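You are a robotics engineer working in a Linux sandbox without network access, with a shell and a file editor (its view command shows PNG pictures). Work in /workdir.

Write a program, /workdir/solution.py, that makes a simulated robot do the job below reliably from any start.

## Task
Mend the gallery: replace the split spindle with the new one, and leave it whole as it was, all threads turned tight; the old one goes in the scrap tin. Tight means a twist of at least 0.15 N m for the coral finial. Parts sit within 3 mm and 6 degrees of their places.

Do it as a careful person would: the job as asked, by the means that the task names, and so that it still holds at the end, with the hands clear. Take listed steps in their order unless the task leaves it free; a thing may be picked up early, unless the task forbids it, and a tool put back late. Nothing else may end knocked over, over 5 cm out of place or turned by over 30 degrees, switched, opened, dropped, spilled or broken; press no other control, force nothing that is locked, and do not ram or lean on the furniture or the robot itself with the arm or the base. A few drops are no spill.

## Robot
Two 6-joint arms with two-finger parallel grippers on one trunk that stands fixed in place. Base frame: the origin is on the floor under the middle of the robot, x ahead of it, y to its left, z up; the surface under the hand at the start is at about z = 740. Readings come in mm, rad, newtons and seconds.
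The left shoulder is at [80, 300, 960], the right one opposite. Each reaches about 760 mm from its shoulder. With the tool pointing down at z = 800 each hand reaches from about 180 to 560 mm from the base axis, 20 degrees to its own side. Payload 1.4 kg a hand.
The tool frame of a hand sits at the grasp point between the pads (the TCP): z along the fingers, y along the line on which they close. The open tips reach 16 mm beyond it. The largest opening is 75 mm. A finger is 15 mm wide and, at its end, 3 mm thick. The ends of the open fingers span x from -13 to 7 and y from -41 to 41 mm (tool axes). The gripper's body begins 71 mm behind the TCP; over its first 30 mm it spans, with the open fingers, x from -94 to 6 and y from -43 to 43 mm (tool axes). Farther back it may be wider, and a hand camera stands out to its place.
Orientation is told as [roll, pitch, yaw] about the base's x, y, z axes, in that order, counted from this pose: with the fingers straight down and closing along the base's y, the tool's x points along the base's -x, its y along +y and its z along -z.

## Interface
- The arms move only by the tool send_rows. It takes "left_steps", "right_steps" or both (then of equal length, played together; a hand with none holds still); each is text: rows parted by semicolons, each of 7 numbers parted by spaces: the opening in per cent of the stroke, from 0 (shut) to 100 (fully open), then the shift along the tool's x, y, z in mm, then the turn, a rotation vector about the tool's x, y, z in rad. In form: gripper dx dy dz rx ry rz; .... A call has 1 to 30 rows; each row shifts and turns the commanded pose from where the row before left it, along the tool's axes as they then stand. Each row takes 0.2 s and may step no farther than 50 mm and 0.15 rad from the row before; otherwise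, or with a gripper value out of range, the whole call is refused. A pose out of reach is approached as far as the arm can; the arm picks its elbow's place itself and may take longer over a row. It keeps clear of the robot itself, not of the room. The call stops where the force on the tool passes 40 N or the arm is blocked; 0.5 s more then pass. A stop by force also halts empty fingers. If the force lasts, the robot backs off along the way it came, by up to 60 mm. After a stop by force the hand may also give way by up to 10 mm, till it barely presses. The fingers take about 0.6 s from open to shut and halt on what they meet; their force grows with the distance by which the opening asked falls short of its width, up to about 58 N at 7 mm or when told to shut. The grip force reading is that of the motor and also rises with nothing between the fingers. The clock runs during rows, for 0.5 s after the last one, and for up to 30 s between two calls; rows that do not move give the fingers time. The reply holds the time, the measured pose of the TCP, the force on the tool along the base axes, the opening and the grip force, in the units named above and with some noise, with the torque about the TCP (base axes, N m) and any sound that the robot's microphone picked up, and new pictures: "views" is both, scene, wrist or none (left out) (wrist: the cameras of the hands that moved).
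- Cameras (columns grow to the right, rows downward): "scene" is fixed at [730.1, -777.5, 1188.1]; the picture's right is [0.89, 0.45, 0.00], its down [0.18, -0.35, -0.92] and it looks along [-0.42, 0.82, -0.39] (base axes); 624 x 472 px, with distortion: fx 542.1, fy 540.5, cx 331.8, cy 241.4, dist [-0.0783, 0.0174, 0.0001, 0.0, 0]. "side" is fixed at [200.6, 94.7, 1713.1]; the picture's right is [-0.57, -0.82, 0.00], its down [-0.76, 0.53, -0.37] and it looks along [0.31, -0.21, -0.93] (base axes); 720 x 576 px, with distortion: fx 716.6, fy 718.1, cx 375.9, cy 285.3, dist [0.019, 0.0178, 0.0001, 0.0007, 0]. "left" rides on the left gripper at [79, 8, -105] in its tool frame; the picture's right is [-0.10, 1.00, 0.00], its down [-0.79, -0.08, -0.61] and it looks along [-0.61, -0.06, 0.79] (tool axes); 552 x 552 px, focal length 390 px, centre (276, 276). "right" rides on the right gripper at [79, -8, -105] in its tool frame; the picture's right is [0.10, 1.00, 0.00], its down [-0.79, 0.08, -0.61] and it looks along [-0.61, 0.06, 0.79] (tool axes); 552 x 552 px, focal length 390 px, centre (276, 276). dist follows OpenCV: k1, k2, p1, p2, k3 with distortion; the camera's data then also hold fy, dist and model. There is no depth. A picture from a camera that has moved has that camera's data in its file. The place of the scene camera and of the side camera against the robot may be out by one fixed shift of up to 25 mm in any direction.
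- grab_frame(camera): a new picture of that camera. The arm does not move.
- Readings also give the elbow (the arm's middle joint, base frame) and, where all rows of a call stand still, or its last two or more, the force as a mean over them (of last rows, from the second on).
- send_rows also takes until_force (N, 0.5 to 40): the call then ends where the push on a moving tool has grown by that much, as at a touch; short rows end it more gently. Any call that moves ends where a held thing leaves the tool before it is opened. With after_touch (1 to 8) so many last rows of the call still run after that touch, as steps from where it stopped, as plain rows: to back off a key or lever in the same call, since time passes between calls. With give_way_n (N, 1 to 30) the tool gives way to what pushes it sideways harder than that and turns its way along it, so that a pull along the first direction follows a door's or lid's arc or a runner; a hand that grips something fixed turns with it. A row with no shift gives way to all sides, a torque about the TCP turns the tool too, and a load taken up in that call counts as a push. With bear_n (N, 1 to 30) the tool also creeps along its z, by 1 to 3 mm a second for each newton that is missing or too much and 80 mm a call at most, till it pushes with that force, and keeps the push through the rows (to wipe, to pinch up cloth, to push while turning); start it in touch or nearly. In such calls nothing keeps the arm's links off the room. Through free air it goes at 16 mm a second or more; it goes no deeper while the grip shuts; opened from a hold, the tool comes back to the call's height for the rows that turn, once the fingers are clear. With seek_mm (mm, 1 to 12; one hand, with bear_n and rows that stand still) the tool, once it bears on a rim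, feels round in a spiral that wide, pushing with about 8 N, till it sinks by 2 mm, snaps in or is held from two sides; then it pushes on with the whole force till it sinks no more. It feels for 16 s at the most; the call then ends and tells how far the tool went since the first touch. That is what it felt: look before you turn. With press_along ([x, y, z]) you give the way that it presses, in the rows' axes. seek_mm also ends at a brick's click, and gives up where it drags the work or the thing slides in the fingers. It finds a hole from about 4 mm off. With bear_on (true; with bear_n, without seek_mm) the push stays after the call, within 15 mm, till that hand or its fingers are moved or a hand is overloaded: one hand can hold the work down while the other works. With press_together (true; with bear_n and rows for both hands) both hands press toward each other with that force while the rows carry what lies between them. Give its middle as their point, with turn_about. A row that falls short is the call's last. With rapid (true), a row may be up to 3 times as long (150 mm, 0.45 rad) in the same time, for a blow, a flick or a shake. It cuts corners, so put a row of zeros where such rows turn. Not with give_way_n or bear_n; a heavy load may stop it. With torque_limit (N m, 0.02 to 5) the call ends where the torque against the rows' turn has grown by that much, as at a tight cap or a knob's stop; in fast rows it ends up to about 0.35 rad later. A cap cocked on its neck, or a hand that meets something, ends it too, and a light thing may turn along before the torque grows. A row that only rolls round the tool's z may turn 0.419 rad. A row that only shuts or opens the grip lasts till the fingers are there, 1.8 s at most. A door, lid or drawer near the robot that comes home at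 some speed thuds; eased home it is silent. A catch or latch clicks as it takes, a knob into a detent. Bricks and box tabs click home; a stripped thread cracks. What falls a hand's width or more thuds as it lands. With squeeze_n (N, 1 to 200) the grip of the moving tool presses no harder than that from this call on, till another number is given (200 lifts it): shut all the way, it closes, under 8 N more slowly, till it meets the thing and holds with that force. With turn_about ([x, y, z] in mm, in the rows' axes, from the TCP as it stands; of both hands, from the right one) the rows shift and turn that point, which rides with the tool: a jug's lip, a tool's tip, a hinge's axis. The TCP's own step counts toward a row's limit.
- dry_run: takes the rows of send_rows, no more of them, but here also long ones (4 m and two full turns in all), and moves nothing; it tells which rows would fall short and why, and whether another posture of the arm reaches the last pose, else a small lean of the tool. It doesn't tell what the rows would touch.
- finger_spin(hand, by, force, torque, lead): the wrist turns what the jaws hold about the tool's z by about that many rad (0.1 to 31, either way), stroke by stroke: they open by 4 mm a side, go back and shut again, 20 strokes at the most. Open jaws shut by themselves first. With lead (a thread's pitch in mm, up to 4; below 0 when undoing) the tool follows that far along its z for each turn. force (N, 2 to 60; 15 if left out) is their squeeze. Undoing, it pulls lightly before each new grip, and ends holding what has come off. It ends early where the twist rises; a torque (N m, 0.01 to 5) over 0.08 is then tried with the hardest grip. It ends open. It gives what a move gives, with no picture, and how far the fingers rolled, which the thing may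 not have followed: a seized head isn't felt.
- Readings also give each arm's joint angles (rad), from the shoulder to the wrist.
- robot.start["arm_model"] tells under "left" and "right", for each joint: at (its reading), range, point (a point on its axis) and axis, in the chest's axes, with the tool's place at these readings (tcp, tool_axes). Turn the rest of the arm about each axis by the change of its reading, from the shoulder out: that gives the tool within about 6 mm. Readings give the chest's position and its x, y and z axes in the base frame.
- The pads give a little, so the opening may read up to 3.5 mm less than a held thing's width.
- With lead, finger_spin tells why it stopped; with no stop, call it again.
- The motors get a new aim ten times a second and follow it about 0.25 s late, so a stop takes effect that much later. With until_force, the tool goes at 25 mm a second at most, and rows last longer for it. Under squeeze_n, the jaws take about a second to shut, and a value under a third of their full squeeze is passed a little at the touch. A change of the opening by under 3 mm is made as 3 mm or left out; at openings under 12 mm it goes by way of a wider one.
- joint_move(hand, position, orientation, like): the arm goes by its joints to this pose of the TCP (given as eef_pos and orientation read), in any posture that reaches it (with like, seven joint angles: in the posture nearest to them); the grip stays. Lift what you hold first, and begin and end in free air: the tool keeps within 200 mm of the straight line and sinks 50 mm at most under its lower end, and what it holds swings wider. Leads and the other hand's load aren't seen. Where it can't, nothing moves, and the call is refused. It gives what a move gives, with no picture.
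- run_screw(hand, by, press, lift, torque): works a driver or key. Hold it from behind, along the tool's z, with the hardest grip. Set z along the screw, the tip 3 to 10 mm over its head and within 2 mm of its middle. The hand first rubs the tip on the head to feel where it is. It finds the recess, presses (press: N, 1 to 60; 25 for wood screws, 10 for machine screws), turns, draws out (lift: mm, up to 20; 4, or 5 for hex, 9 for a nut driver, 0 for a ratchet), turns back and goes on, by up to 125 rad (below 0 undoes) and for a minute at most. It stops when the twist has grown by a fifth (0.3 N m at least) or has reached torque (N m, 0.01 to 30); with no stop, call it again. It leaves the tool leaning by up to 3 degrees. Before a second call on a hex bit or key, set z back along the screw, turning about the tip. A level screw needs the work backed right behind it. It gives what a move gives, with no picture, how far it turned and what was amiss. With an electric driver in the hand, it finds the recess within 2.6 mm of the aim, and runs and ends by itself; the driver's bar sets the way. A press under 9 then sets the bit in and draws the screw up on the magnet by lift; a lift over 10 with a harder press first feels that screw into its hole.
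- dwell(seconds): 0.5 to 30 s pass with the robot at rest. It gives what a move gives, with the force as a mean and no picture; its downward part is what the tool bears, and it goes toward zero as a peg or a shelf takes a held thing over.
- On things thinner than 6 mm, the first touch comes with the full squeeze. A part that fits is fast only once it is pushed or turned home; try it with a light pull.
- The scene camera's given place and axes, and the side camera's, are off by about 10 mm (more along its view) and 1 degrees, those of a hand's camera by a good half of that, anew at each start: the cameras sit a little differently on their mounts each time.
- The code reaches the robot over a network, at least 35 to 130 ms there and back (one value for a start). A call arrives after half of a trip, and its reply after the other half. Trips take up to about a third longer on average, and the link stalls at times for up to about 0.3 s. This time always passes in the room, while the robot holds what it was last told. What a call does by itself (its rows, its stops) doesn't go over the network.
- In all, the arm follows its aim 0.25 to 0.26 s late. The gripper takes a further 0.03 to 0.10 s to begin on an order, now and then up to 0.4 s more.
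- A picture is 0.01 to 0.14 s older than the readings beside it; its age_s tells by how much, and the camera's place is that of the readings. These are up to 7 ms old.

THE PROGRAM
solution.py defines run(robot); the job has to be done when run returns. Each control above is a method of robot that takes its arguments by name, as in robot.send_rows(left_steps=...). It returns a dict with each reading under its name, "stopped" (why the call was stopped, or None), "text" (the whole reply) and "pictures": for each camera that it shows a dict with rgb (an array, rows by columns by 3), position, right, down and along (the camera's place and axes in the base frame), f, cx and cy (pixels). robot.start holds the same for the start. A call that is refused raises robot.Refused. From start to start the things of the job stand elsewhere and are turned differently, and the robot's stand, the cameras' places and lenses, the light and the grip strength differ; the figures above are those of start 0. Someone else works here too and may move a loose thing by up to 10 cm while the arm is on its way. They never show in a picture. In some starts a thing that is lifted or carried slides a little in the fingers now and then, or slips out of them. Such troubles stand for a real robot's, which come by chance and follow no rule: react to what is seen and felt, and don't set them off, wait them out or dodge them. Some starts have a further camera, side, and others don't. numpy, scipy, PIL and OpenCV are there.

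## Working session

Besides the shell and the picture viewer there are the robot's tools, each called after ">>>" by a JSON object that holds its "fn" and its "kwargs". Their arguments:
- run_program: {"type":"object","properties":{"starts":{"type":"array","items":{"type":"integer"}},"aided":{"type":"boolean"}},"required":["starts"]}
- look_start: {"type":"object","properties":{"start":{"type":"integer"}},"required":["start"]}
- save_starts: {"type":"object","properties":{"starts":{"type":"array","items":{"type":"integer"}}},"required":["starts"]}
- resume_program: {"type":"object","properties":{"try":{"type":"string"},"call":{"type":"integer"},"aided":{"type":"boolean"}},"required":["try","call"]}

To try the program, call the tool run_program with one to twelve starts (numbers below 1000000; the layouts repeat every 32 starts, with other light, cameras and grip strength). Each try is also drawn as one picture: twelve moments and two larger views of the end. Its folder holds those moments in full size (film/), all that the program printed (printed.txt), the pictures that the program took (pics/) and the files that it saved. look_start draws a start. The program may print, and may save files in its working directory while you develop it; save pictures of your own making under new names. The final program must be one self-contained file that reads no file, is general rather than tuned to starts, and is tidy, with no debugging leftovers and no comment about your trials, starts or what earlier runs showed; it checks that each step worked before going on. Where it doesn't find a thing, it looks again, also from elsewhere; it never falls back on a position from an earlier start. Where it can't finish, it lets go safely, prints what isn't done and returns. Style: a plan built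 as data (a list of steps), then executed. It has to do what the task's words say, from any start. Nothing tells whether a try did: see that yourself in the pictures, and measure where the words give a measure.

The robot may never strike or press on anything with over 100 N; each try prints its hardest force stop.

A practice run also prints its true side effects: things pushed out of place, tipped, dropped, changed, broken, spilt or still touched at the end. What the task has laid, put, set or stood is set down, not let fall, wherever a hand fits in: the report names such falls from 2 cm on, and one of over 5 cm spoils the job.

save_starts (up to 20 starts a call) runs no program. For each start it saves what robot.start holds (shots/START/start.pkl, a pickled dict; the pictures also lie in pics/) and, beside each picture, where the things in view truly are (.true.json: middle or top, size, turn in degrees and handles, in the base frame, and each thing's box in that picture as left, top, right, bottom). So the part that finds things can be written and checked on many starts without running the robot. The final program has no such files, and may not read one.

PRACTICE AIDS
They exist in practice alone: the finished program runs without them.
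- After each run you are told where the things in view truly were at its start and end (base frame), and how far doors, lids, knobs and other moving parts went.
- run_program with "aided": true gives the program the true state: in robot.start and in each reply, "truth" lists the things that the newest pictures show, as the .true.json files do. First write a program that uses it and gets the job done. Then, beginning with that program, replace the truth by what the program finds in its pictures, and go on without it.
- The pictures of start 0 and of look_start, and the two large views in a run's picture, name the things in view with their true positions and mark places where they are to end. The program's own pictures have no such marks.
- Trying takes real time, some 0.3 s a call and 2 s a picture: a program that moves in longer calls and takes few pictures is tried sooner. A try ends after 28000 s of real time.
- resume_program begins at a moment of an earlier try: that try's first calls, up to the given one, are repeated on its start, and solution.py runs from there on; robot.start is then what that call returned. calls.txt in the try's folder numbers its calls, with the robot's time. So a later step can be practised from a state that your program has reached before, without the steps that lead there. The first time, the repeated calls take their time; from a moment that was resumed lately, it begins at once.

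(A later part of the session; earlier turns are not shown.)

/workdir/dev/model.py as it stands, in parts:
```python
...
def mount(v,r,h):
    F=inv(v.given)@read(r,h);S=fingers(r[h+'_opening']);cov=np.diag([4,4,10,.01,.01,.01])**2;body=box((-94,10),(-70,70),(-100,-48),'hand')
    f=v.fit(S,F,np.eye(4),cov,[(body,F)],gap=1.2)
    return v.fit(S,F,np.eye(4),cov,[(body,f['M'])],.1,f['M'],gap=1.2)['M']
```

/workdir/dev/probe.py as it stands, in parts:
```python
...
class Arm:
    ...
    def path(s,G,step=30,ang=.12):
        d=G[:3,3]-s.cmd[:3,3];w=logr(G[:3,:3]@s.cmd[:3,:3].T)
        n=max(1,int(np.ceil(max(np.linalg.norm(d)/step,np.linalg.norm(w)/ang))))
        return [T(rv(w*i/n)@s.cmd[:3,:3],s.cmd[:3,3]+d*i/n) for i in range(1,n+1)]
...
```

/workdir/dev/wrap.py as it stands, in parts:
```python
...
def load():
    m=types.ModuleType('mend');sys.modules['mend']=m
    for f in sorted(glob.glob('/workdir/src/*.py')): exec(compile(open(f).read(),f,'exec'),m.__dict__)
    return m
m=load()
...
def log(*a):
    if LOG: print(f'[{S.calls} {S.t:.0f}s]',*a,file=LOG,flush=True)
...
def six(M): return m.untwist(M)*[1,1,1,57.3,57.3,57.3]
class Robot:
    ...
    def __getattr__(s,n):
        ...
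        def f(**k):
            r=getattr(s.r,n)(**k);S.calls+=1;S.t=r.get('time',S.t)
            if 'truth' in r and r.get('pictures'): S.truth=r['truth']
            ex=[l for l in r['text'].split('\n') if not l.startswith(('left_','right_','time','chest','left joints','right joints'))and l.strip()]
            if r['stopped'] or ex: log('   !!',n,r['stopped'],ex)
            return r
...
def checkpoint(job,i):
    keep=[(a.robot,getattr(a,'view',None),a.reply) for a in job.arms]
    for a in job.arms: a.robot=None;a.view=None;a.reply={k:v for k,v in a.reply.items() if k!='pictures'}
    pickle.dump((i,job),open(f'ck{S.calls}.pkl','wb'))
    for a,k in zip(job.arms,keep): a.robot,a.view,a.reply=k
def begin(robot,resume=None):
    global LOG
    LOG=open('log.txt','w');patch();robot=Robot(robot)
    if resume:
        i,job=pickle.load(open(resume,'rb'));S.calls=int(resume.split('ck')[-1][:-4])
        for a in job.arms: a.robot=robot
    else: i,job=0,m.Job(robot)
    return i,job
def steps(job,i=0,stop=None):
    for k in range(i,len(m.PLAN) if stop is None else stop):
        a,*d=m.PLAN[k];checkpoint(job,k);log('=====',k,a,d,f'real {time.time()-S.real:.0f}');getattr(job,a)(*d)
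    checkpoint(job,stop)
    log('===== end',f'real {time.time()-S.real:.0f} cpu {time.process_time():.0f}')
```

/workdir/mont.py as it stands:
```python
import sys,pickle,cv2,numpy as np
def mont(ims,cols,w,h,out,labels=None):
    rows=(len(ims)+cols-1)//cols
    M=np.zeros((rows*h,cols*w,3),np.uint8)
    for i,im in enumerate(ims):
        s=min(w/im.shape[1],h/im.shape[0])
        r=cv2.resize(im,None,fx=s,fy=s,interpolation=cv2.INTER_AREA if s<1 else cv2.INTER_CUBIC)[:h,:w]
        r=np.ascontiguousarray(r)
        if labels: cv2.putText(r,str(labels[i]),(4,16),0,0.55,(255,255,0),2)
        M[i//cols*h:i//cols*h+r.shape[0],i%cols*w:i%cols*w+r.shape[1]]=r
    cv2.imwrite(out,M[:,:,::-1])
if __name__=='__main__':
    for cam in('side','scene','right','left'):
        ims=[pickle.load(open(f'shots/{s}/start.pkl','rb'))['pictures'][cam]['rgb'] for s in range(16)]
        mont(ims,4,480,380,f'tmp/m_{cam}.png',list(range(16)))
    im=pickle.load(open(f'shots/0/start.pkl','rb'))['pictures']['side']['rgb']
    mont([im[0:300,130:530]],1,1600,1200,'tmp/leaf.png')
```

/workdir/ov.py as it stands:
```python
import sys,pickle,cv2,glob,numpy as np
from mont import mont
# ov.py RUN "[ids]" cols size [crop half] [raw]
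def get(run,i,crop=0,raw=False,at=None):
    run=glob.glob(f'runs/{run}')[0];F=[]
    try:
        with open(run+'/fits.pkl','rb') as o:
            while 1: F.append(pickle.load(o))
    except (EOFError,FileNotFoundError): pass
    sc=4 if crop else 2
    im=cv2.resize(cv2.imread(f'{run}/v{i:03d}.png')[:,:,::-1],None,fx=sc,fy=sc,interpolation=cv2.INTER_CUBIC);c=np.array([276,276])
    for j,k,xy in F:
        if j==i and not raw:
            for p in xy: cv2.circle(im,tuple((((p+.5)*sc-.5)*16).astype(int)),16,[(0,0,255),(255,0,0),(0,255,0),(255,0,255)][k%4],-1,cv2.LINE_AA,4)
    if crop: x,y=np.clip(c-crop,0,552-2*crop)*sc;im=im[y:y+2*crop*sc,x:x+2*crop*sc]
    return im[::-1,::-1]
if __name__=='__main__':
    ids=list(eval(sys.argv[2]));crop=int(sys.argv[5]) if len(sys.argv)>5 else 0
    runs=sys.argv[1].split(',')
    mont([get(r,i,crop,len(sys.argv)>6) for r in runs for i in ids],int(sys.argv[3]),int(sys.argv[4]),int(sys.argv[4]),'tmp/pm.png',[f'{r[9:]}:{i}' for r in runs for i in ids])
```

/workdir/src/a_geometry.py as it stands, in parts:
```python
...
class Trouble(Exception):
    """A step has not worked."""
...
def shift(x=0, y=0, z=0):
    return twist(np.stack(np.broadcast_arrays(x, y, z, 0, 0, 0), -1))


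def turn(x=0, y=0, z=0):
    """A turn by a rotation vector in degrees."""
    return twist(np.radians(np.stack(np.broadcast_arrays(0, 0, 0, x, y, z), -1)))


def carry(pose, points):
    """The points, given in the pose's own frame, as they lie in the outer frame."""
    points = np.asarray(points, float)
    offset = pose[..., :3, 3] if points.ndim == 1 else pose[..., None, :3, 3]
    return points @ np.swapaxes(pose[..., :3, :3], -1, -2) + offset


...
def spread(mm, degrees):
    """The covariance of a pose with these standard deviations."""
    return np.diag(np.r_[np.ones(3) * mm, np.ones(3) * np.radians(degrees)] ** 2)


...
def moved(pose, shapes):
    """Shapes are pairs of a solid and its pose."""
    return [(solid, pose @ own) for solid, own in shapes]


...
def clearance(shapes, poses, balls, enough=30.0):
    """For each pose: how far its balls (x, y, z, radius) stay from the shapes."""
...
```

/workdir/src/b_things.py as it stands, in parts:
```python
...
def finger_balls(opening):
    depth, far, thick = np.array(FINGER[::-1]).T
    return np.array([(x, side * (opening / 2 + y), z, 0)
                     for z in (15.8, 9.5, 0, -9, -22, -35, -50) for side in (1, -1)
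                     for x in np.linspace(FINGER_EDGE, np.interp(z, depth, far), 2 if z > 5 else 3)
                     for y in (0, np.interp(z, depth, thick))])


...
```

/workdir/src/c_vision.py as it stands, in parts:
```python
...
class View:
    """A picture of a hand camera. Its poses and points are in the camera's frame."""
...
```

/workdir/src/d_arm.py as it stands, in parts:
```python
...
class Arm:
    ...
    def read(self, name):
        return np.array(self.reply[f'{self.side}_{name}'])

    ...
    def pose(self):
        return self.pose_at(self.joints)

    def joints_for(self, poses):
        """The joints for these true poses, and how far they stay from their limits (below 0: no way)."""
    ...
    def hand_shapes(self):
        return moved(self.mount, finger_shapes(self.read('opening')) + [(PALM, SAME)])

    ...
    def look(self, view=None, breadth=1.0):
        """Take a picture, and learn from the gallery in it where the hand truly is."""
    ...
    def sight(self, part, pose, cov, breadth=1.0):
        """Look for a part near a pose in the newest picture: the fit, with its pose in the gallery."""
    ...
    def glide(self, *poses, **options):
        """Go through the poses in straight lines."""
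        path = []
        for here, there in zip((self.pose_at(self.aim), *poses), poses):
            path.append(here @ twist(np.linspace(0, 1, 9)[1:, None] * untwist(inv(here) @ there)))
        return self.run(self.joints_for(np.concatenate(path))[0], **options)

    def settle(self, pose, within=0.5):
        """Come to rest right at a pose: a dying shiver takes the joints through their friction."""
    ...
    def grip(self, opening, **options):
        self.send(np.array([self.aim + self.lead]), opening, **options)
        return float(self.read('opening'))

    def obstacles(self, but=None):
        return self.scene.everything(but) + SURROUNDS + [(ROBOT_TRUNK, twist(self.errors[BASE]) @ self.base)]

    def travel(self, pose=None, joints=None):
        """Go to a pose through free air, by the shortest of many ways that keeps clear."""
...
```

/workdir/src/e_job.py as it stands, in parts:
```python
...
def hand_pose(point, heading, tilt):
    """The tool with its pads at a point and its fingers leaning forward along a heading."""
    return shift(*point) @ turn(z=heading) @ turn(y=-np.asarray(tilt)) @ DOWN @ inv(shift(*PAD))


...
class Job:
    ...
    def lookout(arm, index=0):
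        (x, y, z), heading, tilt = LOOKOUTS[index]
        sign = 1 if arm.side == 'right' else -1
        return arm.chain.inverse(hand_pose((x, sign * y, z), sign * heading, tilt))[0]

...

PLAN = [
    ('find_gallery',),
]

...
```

```bash
cd /workdir; cut -c1-170 runs/007_start0/log.txt
```

```text
[0 0s]   fit v1 hand 4 share 0.84 n 539 off [ 0.48  1.85 10.8  -0.45 -0.02  0.05]
[0 0s]   fit v1 hand 4 share 0.84 n 537 off [ 0.02 -0.03  0.   -0.01 -0.01  0.  ]
[0 0s]   fit v2 hand 4 share 0.85 n 558 off [ 1.42  0.03 -3.46 -0.63  0.75 -0.3 ]
[0 0s]   fit v2 hand 4 share 0.82 n 591 off [-0.16 -0.02 -0.   -0.01  0.06 -0.03]
[0 0s] ===== 0 find_gallery [] real 1
[1 2s] r run<glide<find_gallery 4 pad [ 397.46 -302.12  967.49] err [-1.  -0.3 -0.4] F [-1.2 -0.3 -0.8] [-0.03  0.    0.01] op 75.0 0.2 
[2 3s] l run<glide<find_gallery 4 pad [397.13 297.46 967.19] err [-0.69 -0.4  -0.8 ] F [-0.1  1.4 -0.7] [0.02 0.01 0.  ] op 75.0 0.1 
[3 6s] r run<find_gallery<steps 9 pad [ 270.87 -369.74 1050.41] err [0.89 0.3  0.44] F [0.4 0.1 0.5] [-0.01 -0.04 -0.04] op 75.0 0.0 
[4 6s]    !! grab_frame None ['taken']
[4 6s]   fit v3 teal 23 share 0.90 n 988 off [-10.31   0.95   7.77   0.12   1.11  -0.18]
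[5 9s] r run<travel<get_bearings 9 pad [ -21.73 -150.46  258.87] err [-1.71 -0.48  0.86] F [-0.2  0.6  0.3] [ 0.02  0.   -0.03] op 75.0 0.1 
[6 9s]    !! grab_frame None ['taken']
[6 9s]   fit v4 teal 23 share 0.86 n 1077 off [ 2.29  1.76 -1.34 -1.54  0.52  0.42]
[7 11s] r run<travel<get_bearings 6 pad [  80.52 -239.19  238.89] err [0.52 0.8  0.88] F [0.8 0.6 0.4] [-0.04  0.02 -0.04] op 75.0 0.1 
[8 11s]    !! grab_frame None ['taken']
[8 11s]   fit v5 teal 23 share 0.91 n 991 off [-0.91 -0.41 -0.38 -0.13  0.01  0.14]
[9 14s] r run<travel<get_bearings 6 pad [ 210.23 -239.44  298.75] err [ 1.1  -0.11 -0.17] F [-0.1  0.1 -0.7] [-0.01  0.   -0.02] op 75.0 0.1 
[10 16s] l run<find_gallery<steps 9 pad [ 269.49  370.26 1049.31] err [-0.51  0.21 -0.66] F [ 0.2 -0.7  0.3] [0.   0.   0.02] op 75.0 0.0 
[11 16s]    !! grab_frame None ['taken']
[11 16s]   fit v6 teal 23 share 0.91 n 449 off [-4.2  13.62  4.21  1.04 -0.22  0.83]
[12 19s] l run<travel<get_bearings 7 pad [-317.05 -150.44  258.35] err [ 2.93 -0.44  0.34] F [ 1.   0.1 -0.3] [0.01 0.   0.01] op 75.0 0.1 
[13 19s]    !! grab_frame None ['taken']
[13 19s]   fit v7 teal 23 share 0.94 n 706 off [3.5  4.78 0.29 1.1  0.44 0.14]
[14 21s] l run<travel<get_bearings 5 pad [-420.46 -238.35  239.04] err [-0.45  1.63  1.03] F [ 0.6 -0.4 -0.1] [0.03 0.   0.04] op 75.0 0.1 
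[15 21s]    !! grab_frame None ['taken']
[15 21s]   fit v8 teal 23 share 0.91 n 724 off [ 0.16  0.06 -0.55  0.09 -0.07 -0.05]
[16 23s] l run<travel<get_bearings 5 pad [-534.88 -243.64  297.56] err [-0.91 -0.1  -1.56] F [-1.3 -0.8 -1.6] [ 0.   -0.02 -0.04] op 75.0 0.2 
[16 23s] ===== end real 26 cpu 5
[16 23s] right [12.06 -5.99  3.27  0.32 -0.11 -0.34 -0.03  0.39  0.06  0.31 -0.36 -0.33  0.02 -0.    0.04  0.01  0.03 -0.05  0.22  0.12 -0.31  0.23 -0.76 -0.05] [ 505.9  
[16 23s] left [ 10.4  -12.11   4.11   0.51   0.02   0.09   0.08   0.28  -0.09  -1.02   1.16   1.33   0.01   0.01   0.02  -0.04   0.06  -0.    -0.06   0.12  -0.06   0.18  
```

```bash
cd /workdir; python3 - <<'E'
s=open('src/e_job.py').read()
s=s.replace('''

PLAN = [''','''
    def use(self, arm):
        """Only one arm is over the work at a time."""
        if self.busy not in (None, arm):
            self.busy.travel(joints=self.lookout(self.busy))
        self.busy = arm

    def choose_strokes(self, finial):
        """The arm, the tilt and the range of headings that turn a finial farthest in one stroke."""
        point, best = carry(finial.home, (0, 0, 21.5)), (0, None)
        balls = np.vstack([HAND_BALLS, finger_balls(44)])
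        for arm in self.arms:
            away = point - carry(arm.base, arm.chain.points[0])
            headings = np.degrees(np.arctan2(away[1], away[0])) + np.arange(-90, 91, 6)
            for tilt in range(0, 51, 5):
                poses = hand_pose(point, headings, tilt)
                free = (arm.joints_for(np.array([poses, shift(z=28) @ poses]))[1] > 0.08).all(0)
                free &= clearance(arm.obstacles(but=finial), poses, balls) > 8
                for first, after in np.flatnonzero(np.diff(np.r_[0, free, 0])).reshape(-1, 2):
                    worth = headings[after - 1] - headings[first] - 0.8 * tilt
                    if worth > best[0]:
                        best = worth, (arm, tilt, headings[first], headings[after - 1])
        if best[1] is None:
            raise Trouble(f'no hand can turn the {finial.name}')
        return best[1]


PLAN = [''')
open('src/e_job.py','w').write(s)
s=open('dev/wrap.py').read()
s=s.replace("'chest',","'chest','taken',")
open('dev/wrap.py','w').write(s)
E
cat > dev/mock.py <<'E'
import sys;sys.path.insert(0,'/workdir/dev')
from wrap import *
LAY={0:(508,-160,-90),23:(508,-210,-90),2:(458,-160,-90),19:(458,-210,-90),8:(458,-110,-90),13:(458,-60,-90),3:(408,-10,-90),6:(408,-60,-90),7:(408,-110,-90),1:(402,175,-45),4:(437,140,-45)}
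def mk(s):
    j=m.Job(types.SimpleNamespace(start=pickle.load(open(f'/workdir/shots/{s}/start.pkl','rb'))))
    x,y,h=LAY[s]
    for a in j.arms: a.base=m.inv(m.shift(x,y,752)@m.turn(z=h))
    return j
E
cat > dev/t13.py <<'E'
from mock import *
for s in LAY:
    j=mk(s);t=time.time()
    print(s,LAY[s],[(lambda c:(c[0].side,c[1],round(c[2]),round(c[3])))(j.choose_strokes(j.scene.parts[n+' finial'])) for n in('left','right')],round(time.time()-t,1))
E
OMP_NUM_THREADS=1 python3 dev/t13.py
```

```text
0 (508, -160, -90) [('right', 40, 56, 188), ('right', 5, 0, 180)] 0.9
23 (508, -210, -90) [('right', 35, 45, 189), ('right', 10, -6, 174)] 1.1
2 (458, -160, -90) [('right', 25, 53, 197), ('right', 0, 0, 180)] 0.7
19 (458, -210, -90) [('right', 15, 36, 204), ('right', 0, -7, 173)] 0.6
8 (458, -110, -90) [('left', 30, -22, 134), ('right', 0, 7, 187)] 0.7
13 (458, -60, -90) [('left', 10, -23, 145), ('right', 0, 14, 194)] 0.6
3 (408, -10, -90) [('left', 0, -26, 154), ('right', 0, 23, 203)] 0.5
6 (408, -60, -90) [('left', 0, -32, 148), ('right', 0, 16, 196)] 0.4
7 (408, -110, -90) [('left', 5, -38, 142), ('right', 0, 8, 188)] 0.6
1 (402, 175, -45) [('left', 0, -51, 129), ('left', 30, -54, 90)] 0.6
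4 (437, 140, -45) [('left', 0, -57, 123), ('left', 50, -50, 82)] 0.6
```

```bash
cd /workdir; cat >> dev/wrap.py <<'E'
def truth(*names):
    for t in S.truth or []:
        if any(n in t['name'] for n in names): log('  TRUE',t['name'],t.get('centre'),t.get('yaw'),t.get('tilt'),t.get('foot_top_z'))
def guard(main):
    def run(robot):
        try: main(robot)
        except Exception as e: log(traceback.format_exc());print('EXC',repr(e))
    return run
E
cat > solution.py <<'E'
import sys
sys.path.insert(0,'/workdir/dev')
from wrap import *
from mend import *
@guard
def run(robot):
    i,job=begin(robot)
    steps(job,i)
    f=job.scene.parts['right finial']
    a,tilt,h0,h1=job.choose_strokes(f);job.use(a);log(tilt,h0,h1)
    p=carry(f.home,(0,0,21.5));mid=(h0+h1)/2
    a.opening=42
    a.travel(shift(z=45)@hand_pose(p,mid,tilt));a.look()
    a.glide(hand_pose(p,mid,tilt),pace=15);a.look()
    a.glide(*hand_pose(p,np.linspace(mid,h1,10),tilt));a.look()
    a.glide(*hand_pose(p,np.linspace(h1,h0,20),tilt));a.look();truth('finial','dresser')
    for k in range(24):
        a.settle(hand_pose(p,h0,tilt),1)
        a.grip(0,squeeze_n=40)
        if k==0:
            for d in(1,2,3,4,6,8,12,16): a.glide(hand_pose(p,h0+d,tilt))
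        a.glide(*hand_pose(p,np.linspace(h0+18,h1,20),tilt))
        z=a.pose[2,3]
        a.glide(shift(z=7)@hand_pose(p,h1,tilt))
        if a.pose[2,3]-z>4: break
        a.glide(hand_pose(p,h1,tilt));a.grip(38)
        a.glide(*hand_pose(p,np.linspace(h1,h0,20),tilt))
        f.pose=f.pose.copy();a.look();s=a.sight(f,f.pose,spread((.5,.5,2),.3));f.pose=shift(140,0,s.pose[2,3]);log('finial',k,six(s.pose));truth('finial')
        p=carry(f.pose,(0,0,21.5))
    a.part=f;a.hold=inv(hand_pose(p,h1,tilt))@f.pose;f.held=True
    a.glide(shift(z=30)@hand_pose(p,h1,tilt));a.look()
    a.glide(shift(z=30)@hand_pose(p,mid,tilt));a.look()
    a.glide(shift(0,40,40)@hand_pose(p,mid,tilt));a.look()
    a.glide(shift(0,70,40)@hand_pose(p,mid,35));a.look();truth('finial','dresser','collar')
    checkpoint(job,1)
E
```

```text
(no output)
```

>>> {"fn": "run_program", "kwargs": {"starts": [3], "aided": true}}

```text
start 3: the program ran to its end; ended at 289 s after 139 calls; force stops 0; side effects: ga finial1 is still touched; picture: runs/008_start3/film.png
truly, at the start (base frame, mm): spindle middle [408.0, 80.0, 822.0], turned -90.0 degrees; spindle middle [388.0, -275.0, 796.0], turned -90.0 degrees; spindle middle [408.0, -10.0, 822.0], turned -90.0 degrees; spindle middle [408.0, -55.0, 822.0], turned -90.0 degrees; spindle middle [408.0, -100.0, 822.0], turned -90.0 degrees; gallery rail middle [408.0, -10.0, 859.0], turned -90.0 degrees; oak capping strip middle [408.0, -10.0, 870.0], turned -90.0 degrees; brass collar middle [408.0, 130.0, 878.0], turned -90.0 degrees; brass collar middle [408.0, -150.0, 878.0], turned -90.0 degrees; coral finial middle [408.0, 130.0, 899.0], turned -90.0 degrees; coral finial middle [408.0, -150.0, 899.0], turned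 -90.0 degrees; split spindle middle [408.0, 35.0, 822.0], turned -90.0 degrees; scrap tray top [428.0, 290.0, 756.0], turned -90.0 degrees; scrap tin middle [428.0, 290.0, 764.0], turned -90.0 degrees; paint-spattered t-shirt middle [675.0, 364.0, 780.0], its own corners (two of the hem, then the upper outer ends) [[557.0, 373.0, 742.0], [686.0, 383.0, 741.0], [573.0, 258.0, 741.0], [602.0, 433.0, 741.0]], the middle of its top edge [808.0, 338.0, 746.0], 13% lying open; repair work board middle [343.0, -10.0, 753.0], turned -90.0 degrees
truly, at the end (base frame, mm): spindle middle [408.0, 80.0, 822.0], turned -90.0 degrees; spindle middle [388.0, -275.0, 796.0], turned -90.0 degrees; spindle middle [408.0, -10.0, 822.0], turned -90.0 degrees; spindle middle [408.0, -55.0, 822.0], turned -90.0 degrees; spindle middle [408.0, -100.0, 822.0], turned -90.0 degrees; gallery rail middle [408.0, -10.0, 859.0], turned -90.0 degrees; oak capping strip middle [408.0, -10.0, 870.0], turned -90.0 degrees; brass collar middle [408.0, 130.0, 878.0], turned -90.0 degrees; brass collar middle [408.0, -150.0, 878.0], turned -90.0 degrees; coral finial middle [408.0, 130.0, 899.0], turned -90.0 degrees; coral finial middle [472.0, -149.0, 940.0], turned 171.0 degrees; split spindle middle [408.0, 35.0, 822.0], turned -90.0 degrees; scrap tray top [428.0, 290.0, 756.0], turned -90.0 degrees; dresser gallery middle [373.0, -10.0, 822.0], turned -90.0 degrees; repair work board middle [343.0, -10.0, 753.0], turned -90.0 degrees; gallery leaflet middle [655.0, -2.0, 873.0], turned -94.0 degrees
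```

```bash
cd /workdir; sed -n '/===== end/,$p' runs/008_start3/log.txt | grep -v "130.0, 899" | cut -c1-190 | sed 's/run<glide<run/g/' | (head -48; echo ...; tail -22)
```

```text
[16 23s] ===== end real 28 cpu 6
[16 23s] 5 32.29448502625608 212.2944850262561
[17 26s] r run<travel<run 9 pad [138.28  -0.34 198.22] err [-1.69 -0.36  1.71] F [-1.  -0.1 -0.8] [-0.01 -0.01 -0.01] op 42.2 0.2 
[18 26s]   fit v9 teal 23 share 0.90 n 808 off [ 0.51  0.03  0.23 -0.01 -0.32  0.12]
[19 28s] r g 5 pad [138.45  -0.78 151.48] err [-1.54 -0.8  -0.02] F [0.1 0.6 0.4] [ 0.   -0.01  0.02] op 42.2 0.1 
[20 28s]   fit v10 teal 23 share 0.90 n 897 off [ 1.02  0.85  0.14 -0.09 -0.01 -0.12]
[21 32s] r g 14 pad [138.46  -0.18 150.14] err [-1.55 -0.15 -1.37] F [ 0.8  0.5 -0.1] [ 0.05  0.02 -0.02] op 42.2 0.0 
[22 32s]   fit v11 teal 23 share 0.90 n 751 off [-0.08  0.79  0.34  0.07  0.35 -0.12]
[23 38s] r g 26 pad [141.91  -0.83 150.18] err [ 1.89 -0.81 -1.32] F [0.5 0.3 0. ] [-0.03 -0.04  0.02] op 42.2 0.0 
[24 38s]   fit v12 teal 23 share 0.87 n 683 off [-0.82 -0.45  0.56 -0.13 -0.01  0.26]
[24 38s]   TRUE coral finial [408.0, -150.0, 899.0] -90.0 0 [882.0, 916.0]
[24 38s]   TRUE dresser gallery [373.0, -10.0, 822.0] -90.0 0 [752.0, 892.0]
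[25 41s] r settle<run<run 11 pad [140.23  -0.82 150.18] err [ 0.2  -0.8  -1.32] F [0.5 0.2 0.3] [-0.01  0.    0.01] op 42.2 0.0 
[26 44s] r settle<run<run 11 pad [140.27   0.11 152.41] err [0.28 0.11 0.91] F [-0.8 -0.4  1. ] [0.01 0.02 0.  ] op 42.2 0.1 
[27 45s] r grip<run<run 1 pad [139.74   0.32 152.36] err [-0.24  0.31  0.86] F [ 0.7 -0.9  0.7] [-0.11  0.11  0.01] op 23.5 38.3 {'squeeze_n': 40}
[28 46s] r g 2 pad [139.31   0.01 152.48] err [-0.68  0.02  0.98] F [-2.9 -0.9 -0.6] [ 0.08 -0.16 -0.1 ] op 23.5 38.7 
[29 47s] r g 2 pad [139.31   0.13 152.57] err [-0.69  0.14  1.08] F [-1.1 -1.1 -0.3] [ 0.07 -0.13 -0.05] op 23.5 38.7 
[30 48s] r g 2 pad [139.32   0.15 152.47] err [-0.67  0.16  0.98] F [-4.  -0.1 -0.1] [ 0.07 -0.2  -0.05] op 23.5 38.2 
[31 49s] r g 2 pad [139.1    0.08 152.59] err [-0.9   0.09  1.1 ] F [0.8 0.7 0.3] [-0.1   0.11 -0.06] op 23.5 38.1 
[32 50s] r g 2 pad [139.08   0.05 152.58] err [-0.91  0.04  1.08] F [-0.6  0.1  0.2] [-0.17  0.2  -0.08] op 23.5 38.3 
[33 51s] r g 2 pad [139.     0.08 152.63] err [-1.    0.08  1.13] F [-0.3 -0.6 -0.3] [-0.1   0.11 -0.01] op 23.5 38.9 
[34 52s] r g 2 pad [138.84   0.08 152.62] err [-1.15  0.08  1.12] F [-0.2 -0.1  0. ] [-0.14  0.19 -0.05] op 23.5 38.8 
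[35 53s] r g 2 pad [139.     0.17 152.41] err [-0.99  0.17  0.91] F [-2.7 -1.2  0. ] [ 0.17 -0.23 -0.06] op 23.5 38.6 
[36 58s] r g 24 pad [138.29  -0.06 152.9 ] err [-1.7  -0.06  1.4 ] F [-0.4  0.4  0.1] [ 0.18 -0.38  0.  ] op 23.5 38.5 
[37 59s] r g 2 pad [138.27  -0.6  153.06] err [-1.74 -0.57 -5.44] F [-1.2 -0.3 -3.5] [ 0.1  -0.25  0.  ] op 23.5 38.8 
[38 60s] r g 2 pad [138.05  -0.16 152.83] err [-1.94 -0.16  1.33] F [1.7 1.3 4.3] [-0.04  0.07  0.  ] op 23.5 38.9 
[39 61s] r grip<run<run 1 pad [137.84  -0.16 152.83] err [-2.15 -0.16  1.33] F [0.6 0.9 0.1] [0.01 0.01 0.  ] op 37.7 0.0 
[40 67s] r g 26 pad [141.11   0.58 150.91] err [ 1.09  0.61 -0.59] F [ 1.1  0.3 -0.2] [-0.01  0.03  0.01] op 37.7 0.1 
[41 67s]   fit v13 teal 22 share 0.87 n 536 off [-0.2   0.39  0.03  0.03 -0.09 -0.04]
[41 67s]   fit v13 coral 1 share 0.91 n 277 off [ 0.06  0.06  0.31 -0.02  0.14  0.  ]
[41 67s] finial 0 [140.06   0.06 130.31  -0.02   0.14   0.  ]
[41 67s]   TRUE coral finial [408.0, -150.0, 899.0] 90.0 0 [882.0, 916.0]
[42 70s] r settle<run<run 11 pad [139.96   0.59 151.7 ] err [-0.05  0.58 -0.12] F [0.  0.4 0.4] [0.03 0.03 0.01] op 37.7 0.1 
[43 71s] r grip<run<run 1 pad [140.07   0.17 151.74] err [ 0.07  0.18 -0.08] F [ 0.   0.1 -0.1] [ 0.05 -0.05  0.01] op 23.8 35.7 {'squeeze_n': 40}
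[44 77s] r g 26 pad [138.23  -0.68 152.37] err [-1.73 -0.65  0.54] F [2.9 1.1 1. ] [-0.03  0.14 -0.02] op 23.8 35.9 
[45 78s] r g 2 pad [138.98  -1.   152.35] err [-0.99 -0.94 -6.48] F [-1.2 -1.3 -6.7] [ 0.06 -0.16  0.  ] op 23.8 36.0 
[46 79s] r g 2 pad [138.47  -0.39 152.2 ] err [-1.5  -0.34  0.37] F [-0.3  0.3  0.7] [ 0.05 -0.08  0.02] op 23.8 35.9 
[47 80s] r grip<run<run 1 pad [137.94   0.24 151.13] err [-2.01  0.27 -0.7 ] F [-0.2  0.   0.4] [ 0.02  0.01 -0.03] op 37.7 0.1 
[48 86s] r g 26 pad [140.52   0.35 151.07] err [ 0.52  0.38 -0.74] F [ 0.2  1.2 -0.6] [-0.03  0.01  0.  ] op 37.7 0.1 
[49 86s]   fit v14 teal 22 share 0.85 n 531 off [-0.12 -0.08  0.17  0.06  0.09  0.06]
[49 86s]   fit v14 coral 1 share 0.95 n 279 off [ 0.17  0.06  0.3  -0.17  0.15  0.  ]
[49 86s] finial 1 [140.17   0.06 130.61  -0.17   0.15   0.  ]
[49 86s]   TRUE coral finial [408.0, -150.0, 900.0] -90.0 0 [883.0, 917.0]
[50 89s] r settle<run<run 11 pad [140.16   0.44 151.93] err [ 0.17  0.45 -0.18] F [-0.8  0.1 -0.7] [0.   0.05 0.03] op 37.7 0.1 
[51 90s] r grip<run<run 1 pad [140.68   0.58 152.15] err [0.69 0.57 0.04] F [1.9 1.  0.5] [-0.1   0.25  0.02] op 23.8 35.6 {'squeeze_n': 40}
[52 96s] r g 26 pad [137.69  -1.01 152.7 ] err [-2.24 -1.    0.58] F [0.  0.1 0.8] [ 0.07 -0.01 -0.04] op 23.8 35.7 
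[53 97s] r g 2 pad [138.34  -1.14 152.67] err [-1.62 -1.11 -6.45] F [-2.2 -1.1 -6.8] [ 0.   -0.11  0.01] op 23.8 34.7 
[54 98s] r g 2 pad [137.81  -0.42 152.31] err [-2.14 -0.41  0.19] F [ 1.3 -0.3  3.3] [-0.03  0.08 -0.01] op 23.8 35.6 
...
[126 270s] r g 26 pad [141.19  -0.41 156.26] err [ 1.18 -0.41  0.32] F [0.3 0.2 0. ] [-0.04  0.02  0.01] op 37.7 0.3 
[127 270s]   fit v23 teal 22 share 0.81 n 529 off [-0.35  0.03 -0.09 -0.12 -0.03  0.09]
[127 270s]   fit v23 coral 1 share 0.97 n 275 off [ 0.17  0.18  0.54 -0.2   0.02  0.  ]
[127 270s] finial 10 [140.17   0.18 134.99  -0.2    0.02   0.  ]
[127 270s]   TRUE coral finial [408.0, -150.0, 904.0] 85.0 0 [887.0, 921.0]
[128 273s] r settle<run<run 11 pad [140.23  -0.03 156.87] err [ 0.22 -0.02  0.39] F [-0.2 -0.5 -0.6] [ 0.01 -0.05  0.01] op 37.7 0.0 
[129 274s] r grip<run<run 1 pad [140.     0.29 157.64] err [-0.    0.28  1.15] F [ 0.1  0.2 -0.2] [-0.08  0.07 -0.02] op 23.5 34.7 {'squeeze_n': 40}
[130 280s] r g 26 pad [138.53  -0.71 158.02] err [-1.41 -0.71  1.52] F [0.9 0.5 1.5] [ 0.02  0.   -0.02] op 23.5 34.7 
[131 281s] r g 2 pad [138.83  -0.99 163.27] err [-1.14 -0.96 -0.22] F [-0.5 -0.7 -0.7] [ 0.01 -0.01 -0.04] op 23.5 34.7 
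[132 282s] r g 2 pad [138.61  -1.1  184.48] err [-1.38 -1.05 -2.02] F [-0.3  0.8 -0.2] [ 0.   -0.01 -0.03] op 23.5 34.9 
[133 282s]   fit v24 teal 22 share 0.80 n 633 off [-0.25 -0.11 -0.8   0.05  0.16 -0.13]
[134 286s] r g 14 pad [140.86   0.99 187.  ] err [0.87 0.98 0.51] F [-1.4 -0.2 -0.2] [ 0.    0.   -0.01] op 23.5 34.5 
[135 286s]   fit v25 teal 22 share 0.90 n 760 off [ 0.47 -1.09 -0.56  0.13  0.07  0.2 ]
[136 287s]    !! send_rows None ['right hand out of reach, approached as far as the arm can: row 2 (row 2: joint 4 at its end (1 is at the shoulder); short by 8.0 mm and 0.0 rad)']
[136 287s] r g 3 pad [139.78  35.39 198.78] err [-0.2  -4.68  2.28] F [0.7 0.5 0.1] [0. 0. 0.] op 23.5 35.1 
[137 287s]   fit v26 teal 22 share 0.89 n 409 off [ 0.9  -0.26  2.47  0.12  0.25  0.01]
[138 289s] r g 6 pad [139.8   64.44 195.47] err [-0.17 -5.57 -1.05] F [1.1 0.9 0.7] [ 0.03  0.   -0.02] op 23.5 34.5 
[139 289s]   fit v27 teal 22 share 0.94 n 107 off [-0.57 -0.62 -0.38  0.22 -0.26 -0.12]
[139 289s]   TRUE brass collar [408.0, 130.0, 878.0] -90.0 0 [875.0, 882.0]
[139 289s]   TRUE brass collar [408.0, -150.0, 878.0] -90.0 0 [875.0, 882.0]
[139 289s]   TRUE coral finial [472.0, -149.0, 940.0] 171.0 29 [917.0, 963.0]
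[139 289s]   TRUE dresser gallery [373.0, -10.0, 822.0] -90.0 0 [752.0, 892.0]
```

```bash
cd /workdir; grep -E "finial [0-9]|TRUE coral finial \[408.0, -150" runs/008_start3/log.txt | cut -c1-100 | paste - - | cut -c1-170; python3 ov.py 008_start3 "[13,23,24,25]" 4 480 110 raw; ls -la --time-style=full-iso runs/008_start3/{v001,v027}.png
```

```text
[24 38s]   TRUE coral finial [408.0, -150.0, 899.0] -90.0 0 [882.0, 916.0]	[41 67s] finial 0 [140.06   0.06 130.31  -0.02   0.14   0.  ]
[41 67s]   TRUE coral finial [408.0, -150.0, 899.0] 90.0 0 [882.0, 916.0]	[49 86s] finial 1 [140.17   0.06 130.61  -0.17   0.15   0.  ]
[49 86s]   TRUE coral finial [408.0, -150.0, 900.0] -90.0 0 [883.0, 917.0]	[57 104s] finial 2 [140.09   0.04 131.3   -0.08   0.17   0.  ]
[57 104s]   TRUE coral finial [408.0, -150.0, 900.0] 89.0 0 [883.0, 917.0]	[66 126s] finial 3 [140.11   0.02 131.82  -0.14   0.11   0.  ]
[66 126s]   TRUE coral finial [408.0, -150.0, 901.0] -91.0 0 [884.0, 918.0]	[75 147s] finial 4 [140.17   0.11 132.16  -0.1    0.11   0.  ]
[75 147s]   TRUE coral finial [408.0, -150.0, 901.0] 88.0 0 [884.0, 918.0]	[83 166s] finial 5 [140.2    0.13 132.58  -0.1    0.06   0.  ]
[83 166s]   TRUE coral finial [408.0, -150.0, 902.0] -92.0 0 [885.0, 919.0]	[93 190s] finial 6 [140.14   0.15 133.09  -0.12   0.     0.  ]
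[93 190s]   TRUE coral finial [408.0, -150.0, 902.0] 88.0 0 [885.0, 919.0]	[101 208s] finial 7 [140.16   0.17 133.56  -0.06   0.07   0.  ]
[101 208s]   TRUE coral finial [408.0, -150.0, 903.0] -93.0 0 [886.0, 920.0]	[111 232s] finial 8 [140.12   0.15 134.07  -0.11  -0.02   0.  ]
[111 232s]   TRUE coral finial [408.0, -150.0, 903.0] 87.0 0 [886.0, 920.0]	[119 251s] finial 9 [140.2    0.21 134.44  -0.12   0.06   0.  ]
[119 251s]   TRUE coral finial [408.0, -150.0, 904.0] -94.0 0 [887.0, 921.0]	[127 270s] finial 10 [140.17   0.18 134.99  -0.2    0.02   0.  ]
[127 270s]   TRUE coral finial [408.0, -150.0, 904.0] 85.0 0 [887.0, 921.0]	
-rw-r--r-- 1 agent agent 370446 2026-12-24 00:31:25.974957198 +0000 runs/008_start3/v001.png
-rw-r--r-- 1 agent agent 432072 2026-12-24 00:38:00.462939482 +0000 runs/008_start3/v027.png
```

View /workdir/tmp/pm.png

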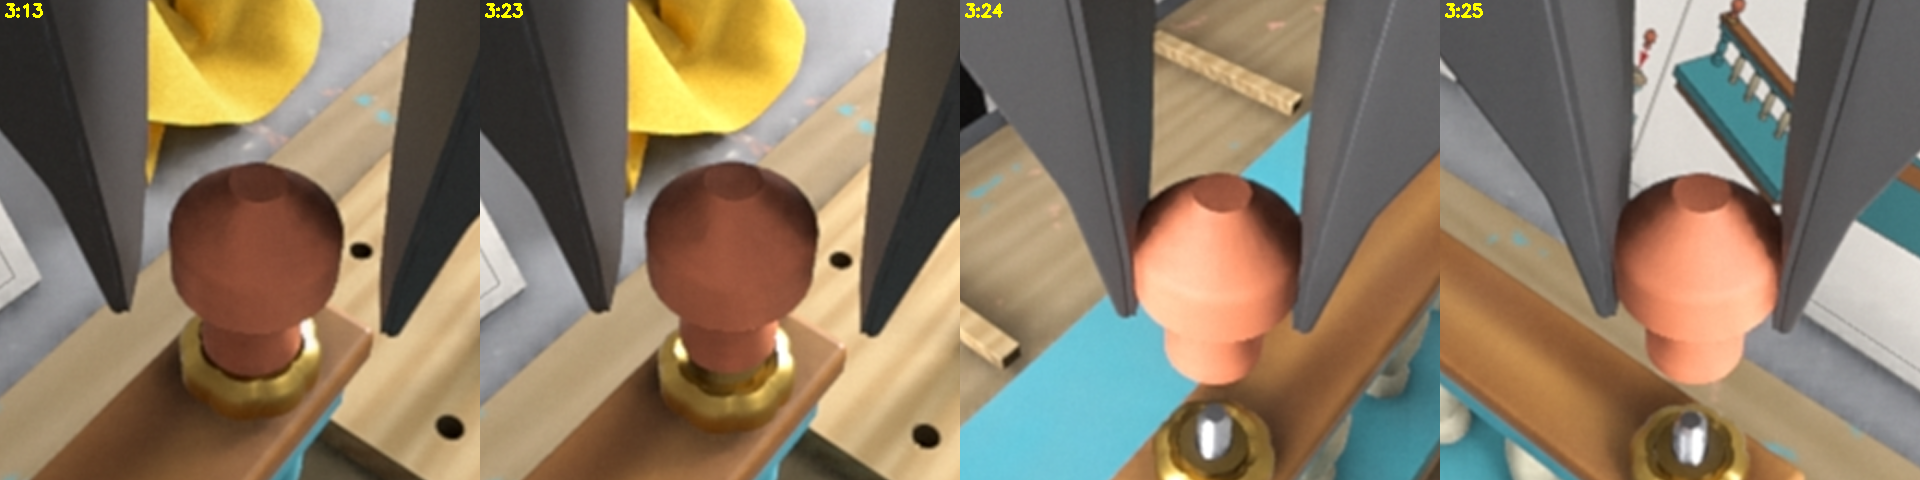

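```bash
cd /workdir; for d in runs/006_*; do ls -l --time-style=full-iso $d/v001.png $d/film.png | awk '{printf "%s %s  ",$7,$9}'; echo; done; ls -l --time-style=full-iso runs/008_start3/v0*.png | awk '{printf "%s ",substr($7,4,5)}'; echo; head -30 runs/008_start3/calls.txt | cut -c1-150 | tail -5; ls runs/008_start3 | head -20
```

```text
00:00:00.000000000 runs/006_start0/film.png  00:28:54.254964012 runs/006_start0/v001.png  
00:00:00.000000000 runs/006_start1/film.png  00:28:53.486964046 runs/006_start1/v001.png  
00:00:00.000000000 runs/006_start23/film.png  00:28:54.122964018 runs/006_start23/v001.png  
00:00:00.000000000 runs/006_start3/film.png  00:28:53.330964053 runs/006_start3/v001.png  
31:25 31:26 31:32 31:36 31:39 31:44 31:48 31:51 31:56 32:00 32:04 32:10 32:57 33:25 33:53 34:23 34:53 35:17 35:45 36:11 36:40 37:04 37:30 37:50 37:54 37:57 38:00 
26 44.1 s send_rows
27 45.3 s send_rows
28 46.3 s send_rows
29 47.2 s send_rows
30 48.1 s send_rows
calls.txt
ck0.pkl
ck139.pkl
ck16.pkl
film
film.png
fits.pkl
log.txt
pics
printed.txt
solution.py
v001.png
v002.png
v003.png
v004.png
v005.png
v006.png
v007.png
v008.png
v009.png
```

```bash
cd /workdir; cat > dev/t14.py <<'E'
from mock import *
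from mend import *
i,job=pickle.load(open('runs/008_start3/ck139.pkl','rb'));a=job.arms[0]
print(six(a.hold))
for k in(24,25,26,27):
    v=View(dict(rgb=cv2.imread(f'runs/008_start3/v{k:03d}.png')[:,:,::-1],f=389.9,cx=276,cy=276))
    for cov in(spread((3,.5,3),(1.5,6,1.5)),spread((3,.5,3),.3)):
        f=v.fit(moved(inv(shift(*PAD))@a.hold,a.part.shapes),a.mount@shift(*PAD),cov,a.hand_shapes(),1.5)
        print(k,round(f.share,2),f.count,f.offset*[1,1,1,57,57,57],np.sqrt(np.diag(inv(f.weight+inv(cov))))*[1,1,1,57,57,57])
E
OMP_NUM_THREADS=1 python3 dev/t14.py; python3 - <<'E'
import cv2,numpy as np
from mont import mont
ims=[cv2.imread(f'runs/008_start3/v{k:03d}.png')[::-1,::-1,::-1] for k in(24,25,26,27)]
mont([ims[0][325:415,240:330],ims[1][325:415,235:325],ims[2],ims[3][186:366,186:366]],4,480,480,'tmp/pm.png')
E
```

```text
[   0.87    0.     27.42 -171.43  -49.63    7.48]
24 0.9 236 [ 1.4   0.01  0.56 -0.42  0.84  0.04] [0.17 0.07 0.23 0.3  0.31 1.48]
24 0.88 238 [ 1.62  0.06  0.32 -0.17  0.33  0.02] [0.16 0.05 0.22 0.2  0.21 0.3 ]
25 0.83 239 [ 1.3  -0.06  0.71 -0.15  0.76 -0.  ] [0.18 0.07 0.23 0.29 0.32 1.48]
25 0.83 235 [ 1.41 -0.07  0.57 -0.1   0.29  0.01] [0.16 0.06 0.22 0.19 0.22 0.3 ]
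26 0.84 236 [ 1.25 -0.06  0.75 -0.08  0.66 -0.01] [0.18 0.07 0.24 0.3  0.31 1.48]
26 0.82 238 [ 1.41 -0.09  0.56 -0.09  0.28  0.01] [0.17 0.06 0.23 0.2  0.22 0.3 ]
27 0.88 230 [ 0.89 -0.03  1.21 -0.17  0.59 -0.  ] [0.18 0.07 0.24 0.29 0.31 1.48]
27 0.89 232 [ 1.01 -0.04  1.08 -0.14  0.24  0.01] [0.16 0.06 0.22 0.19 0.21 0.3 ]
```

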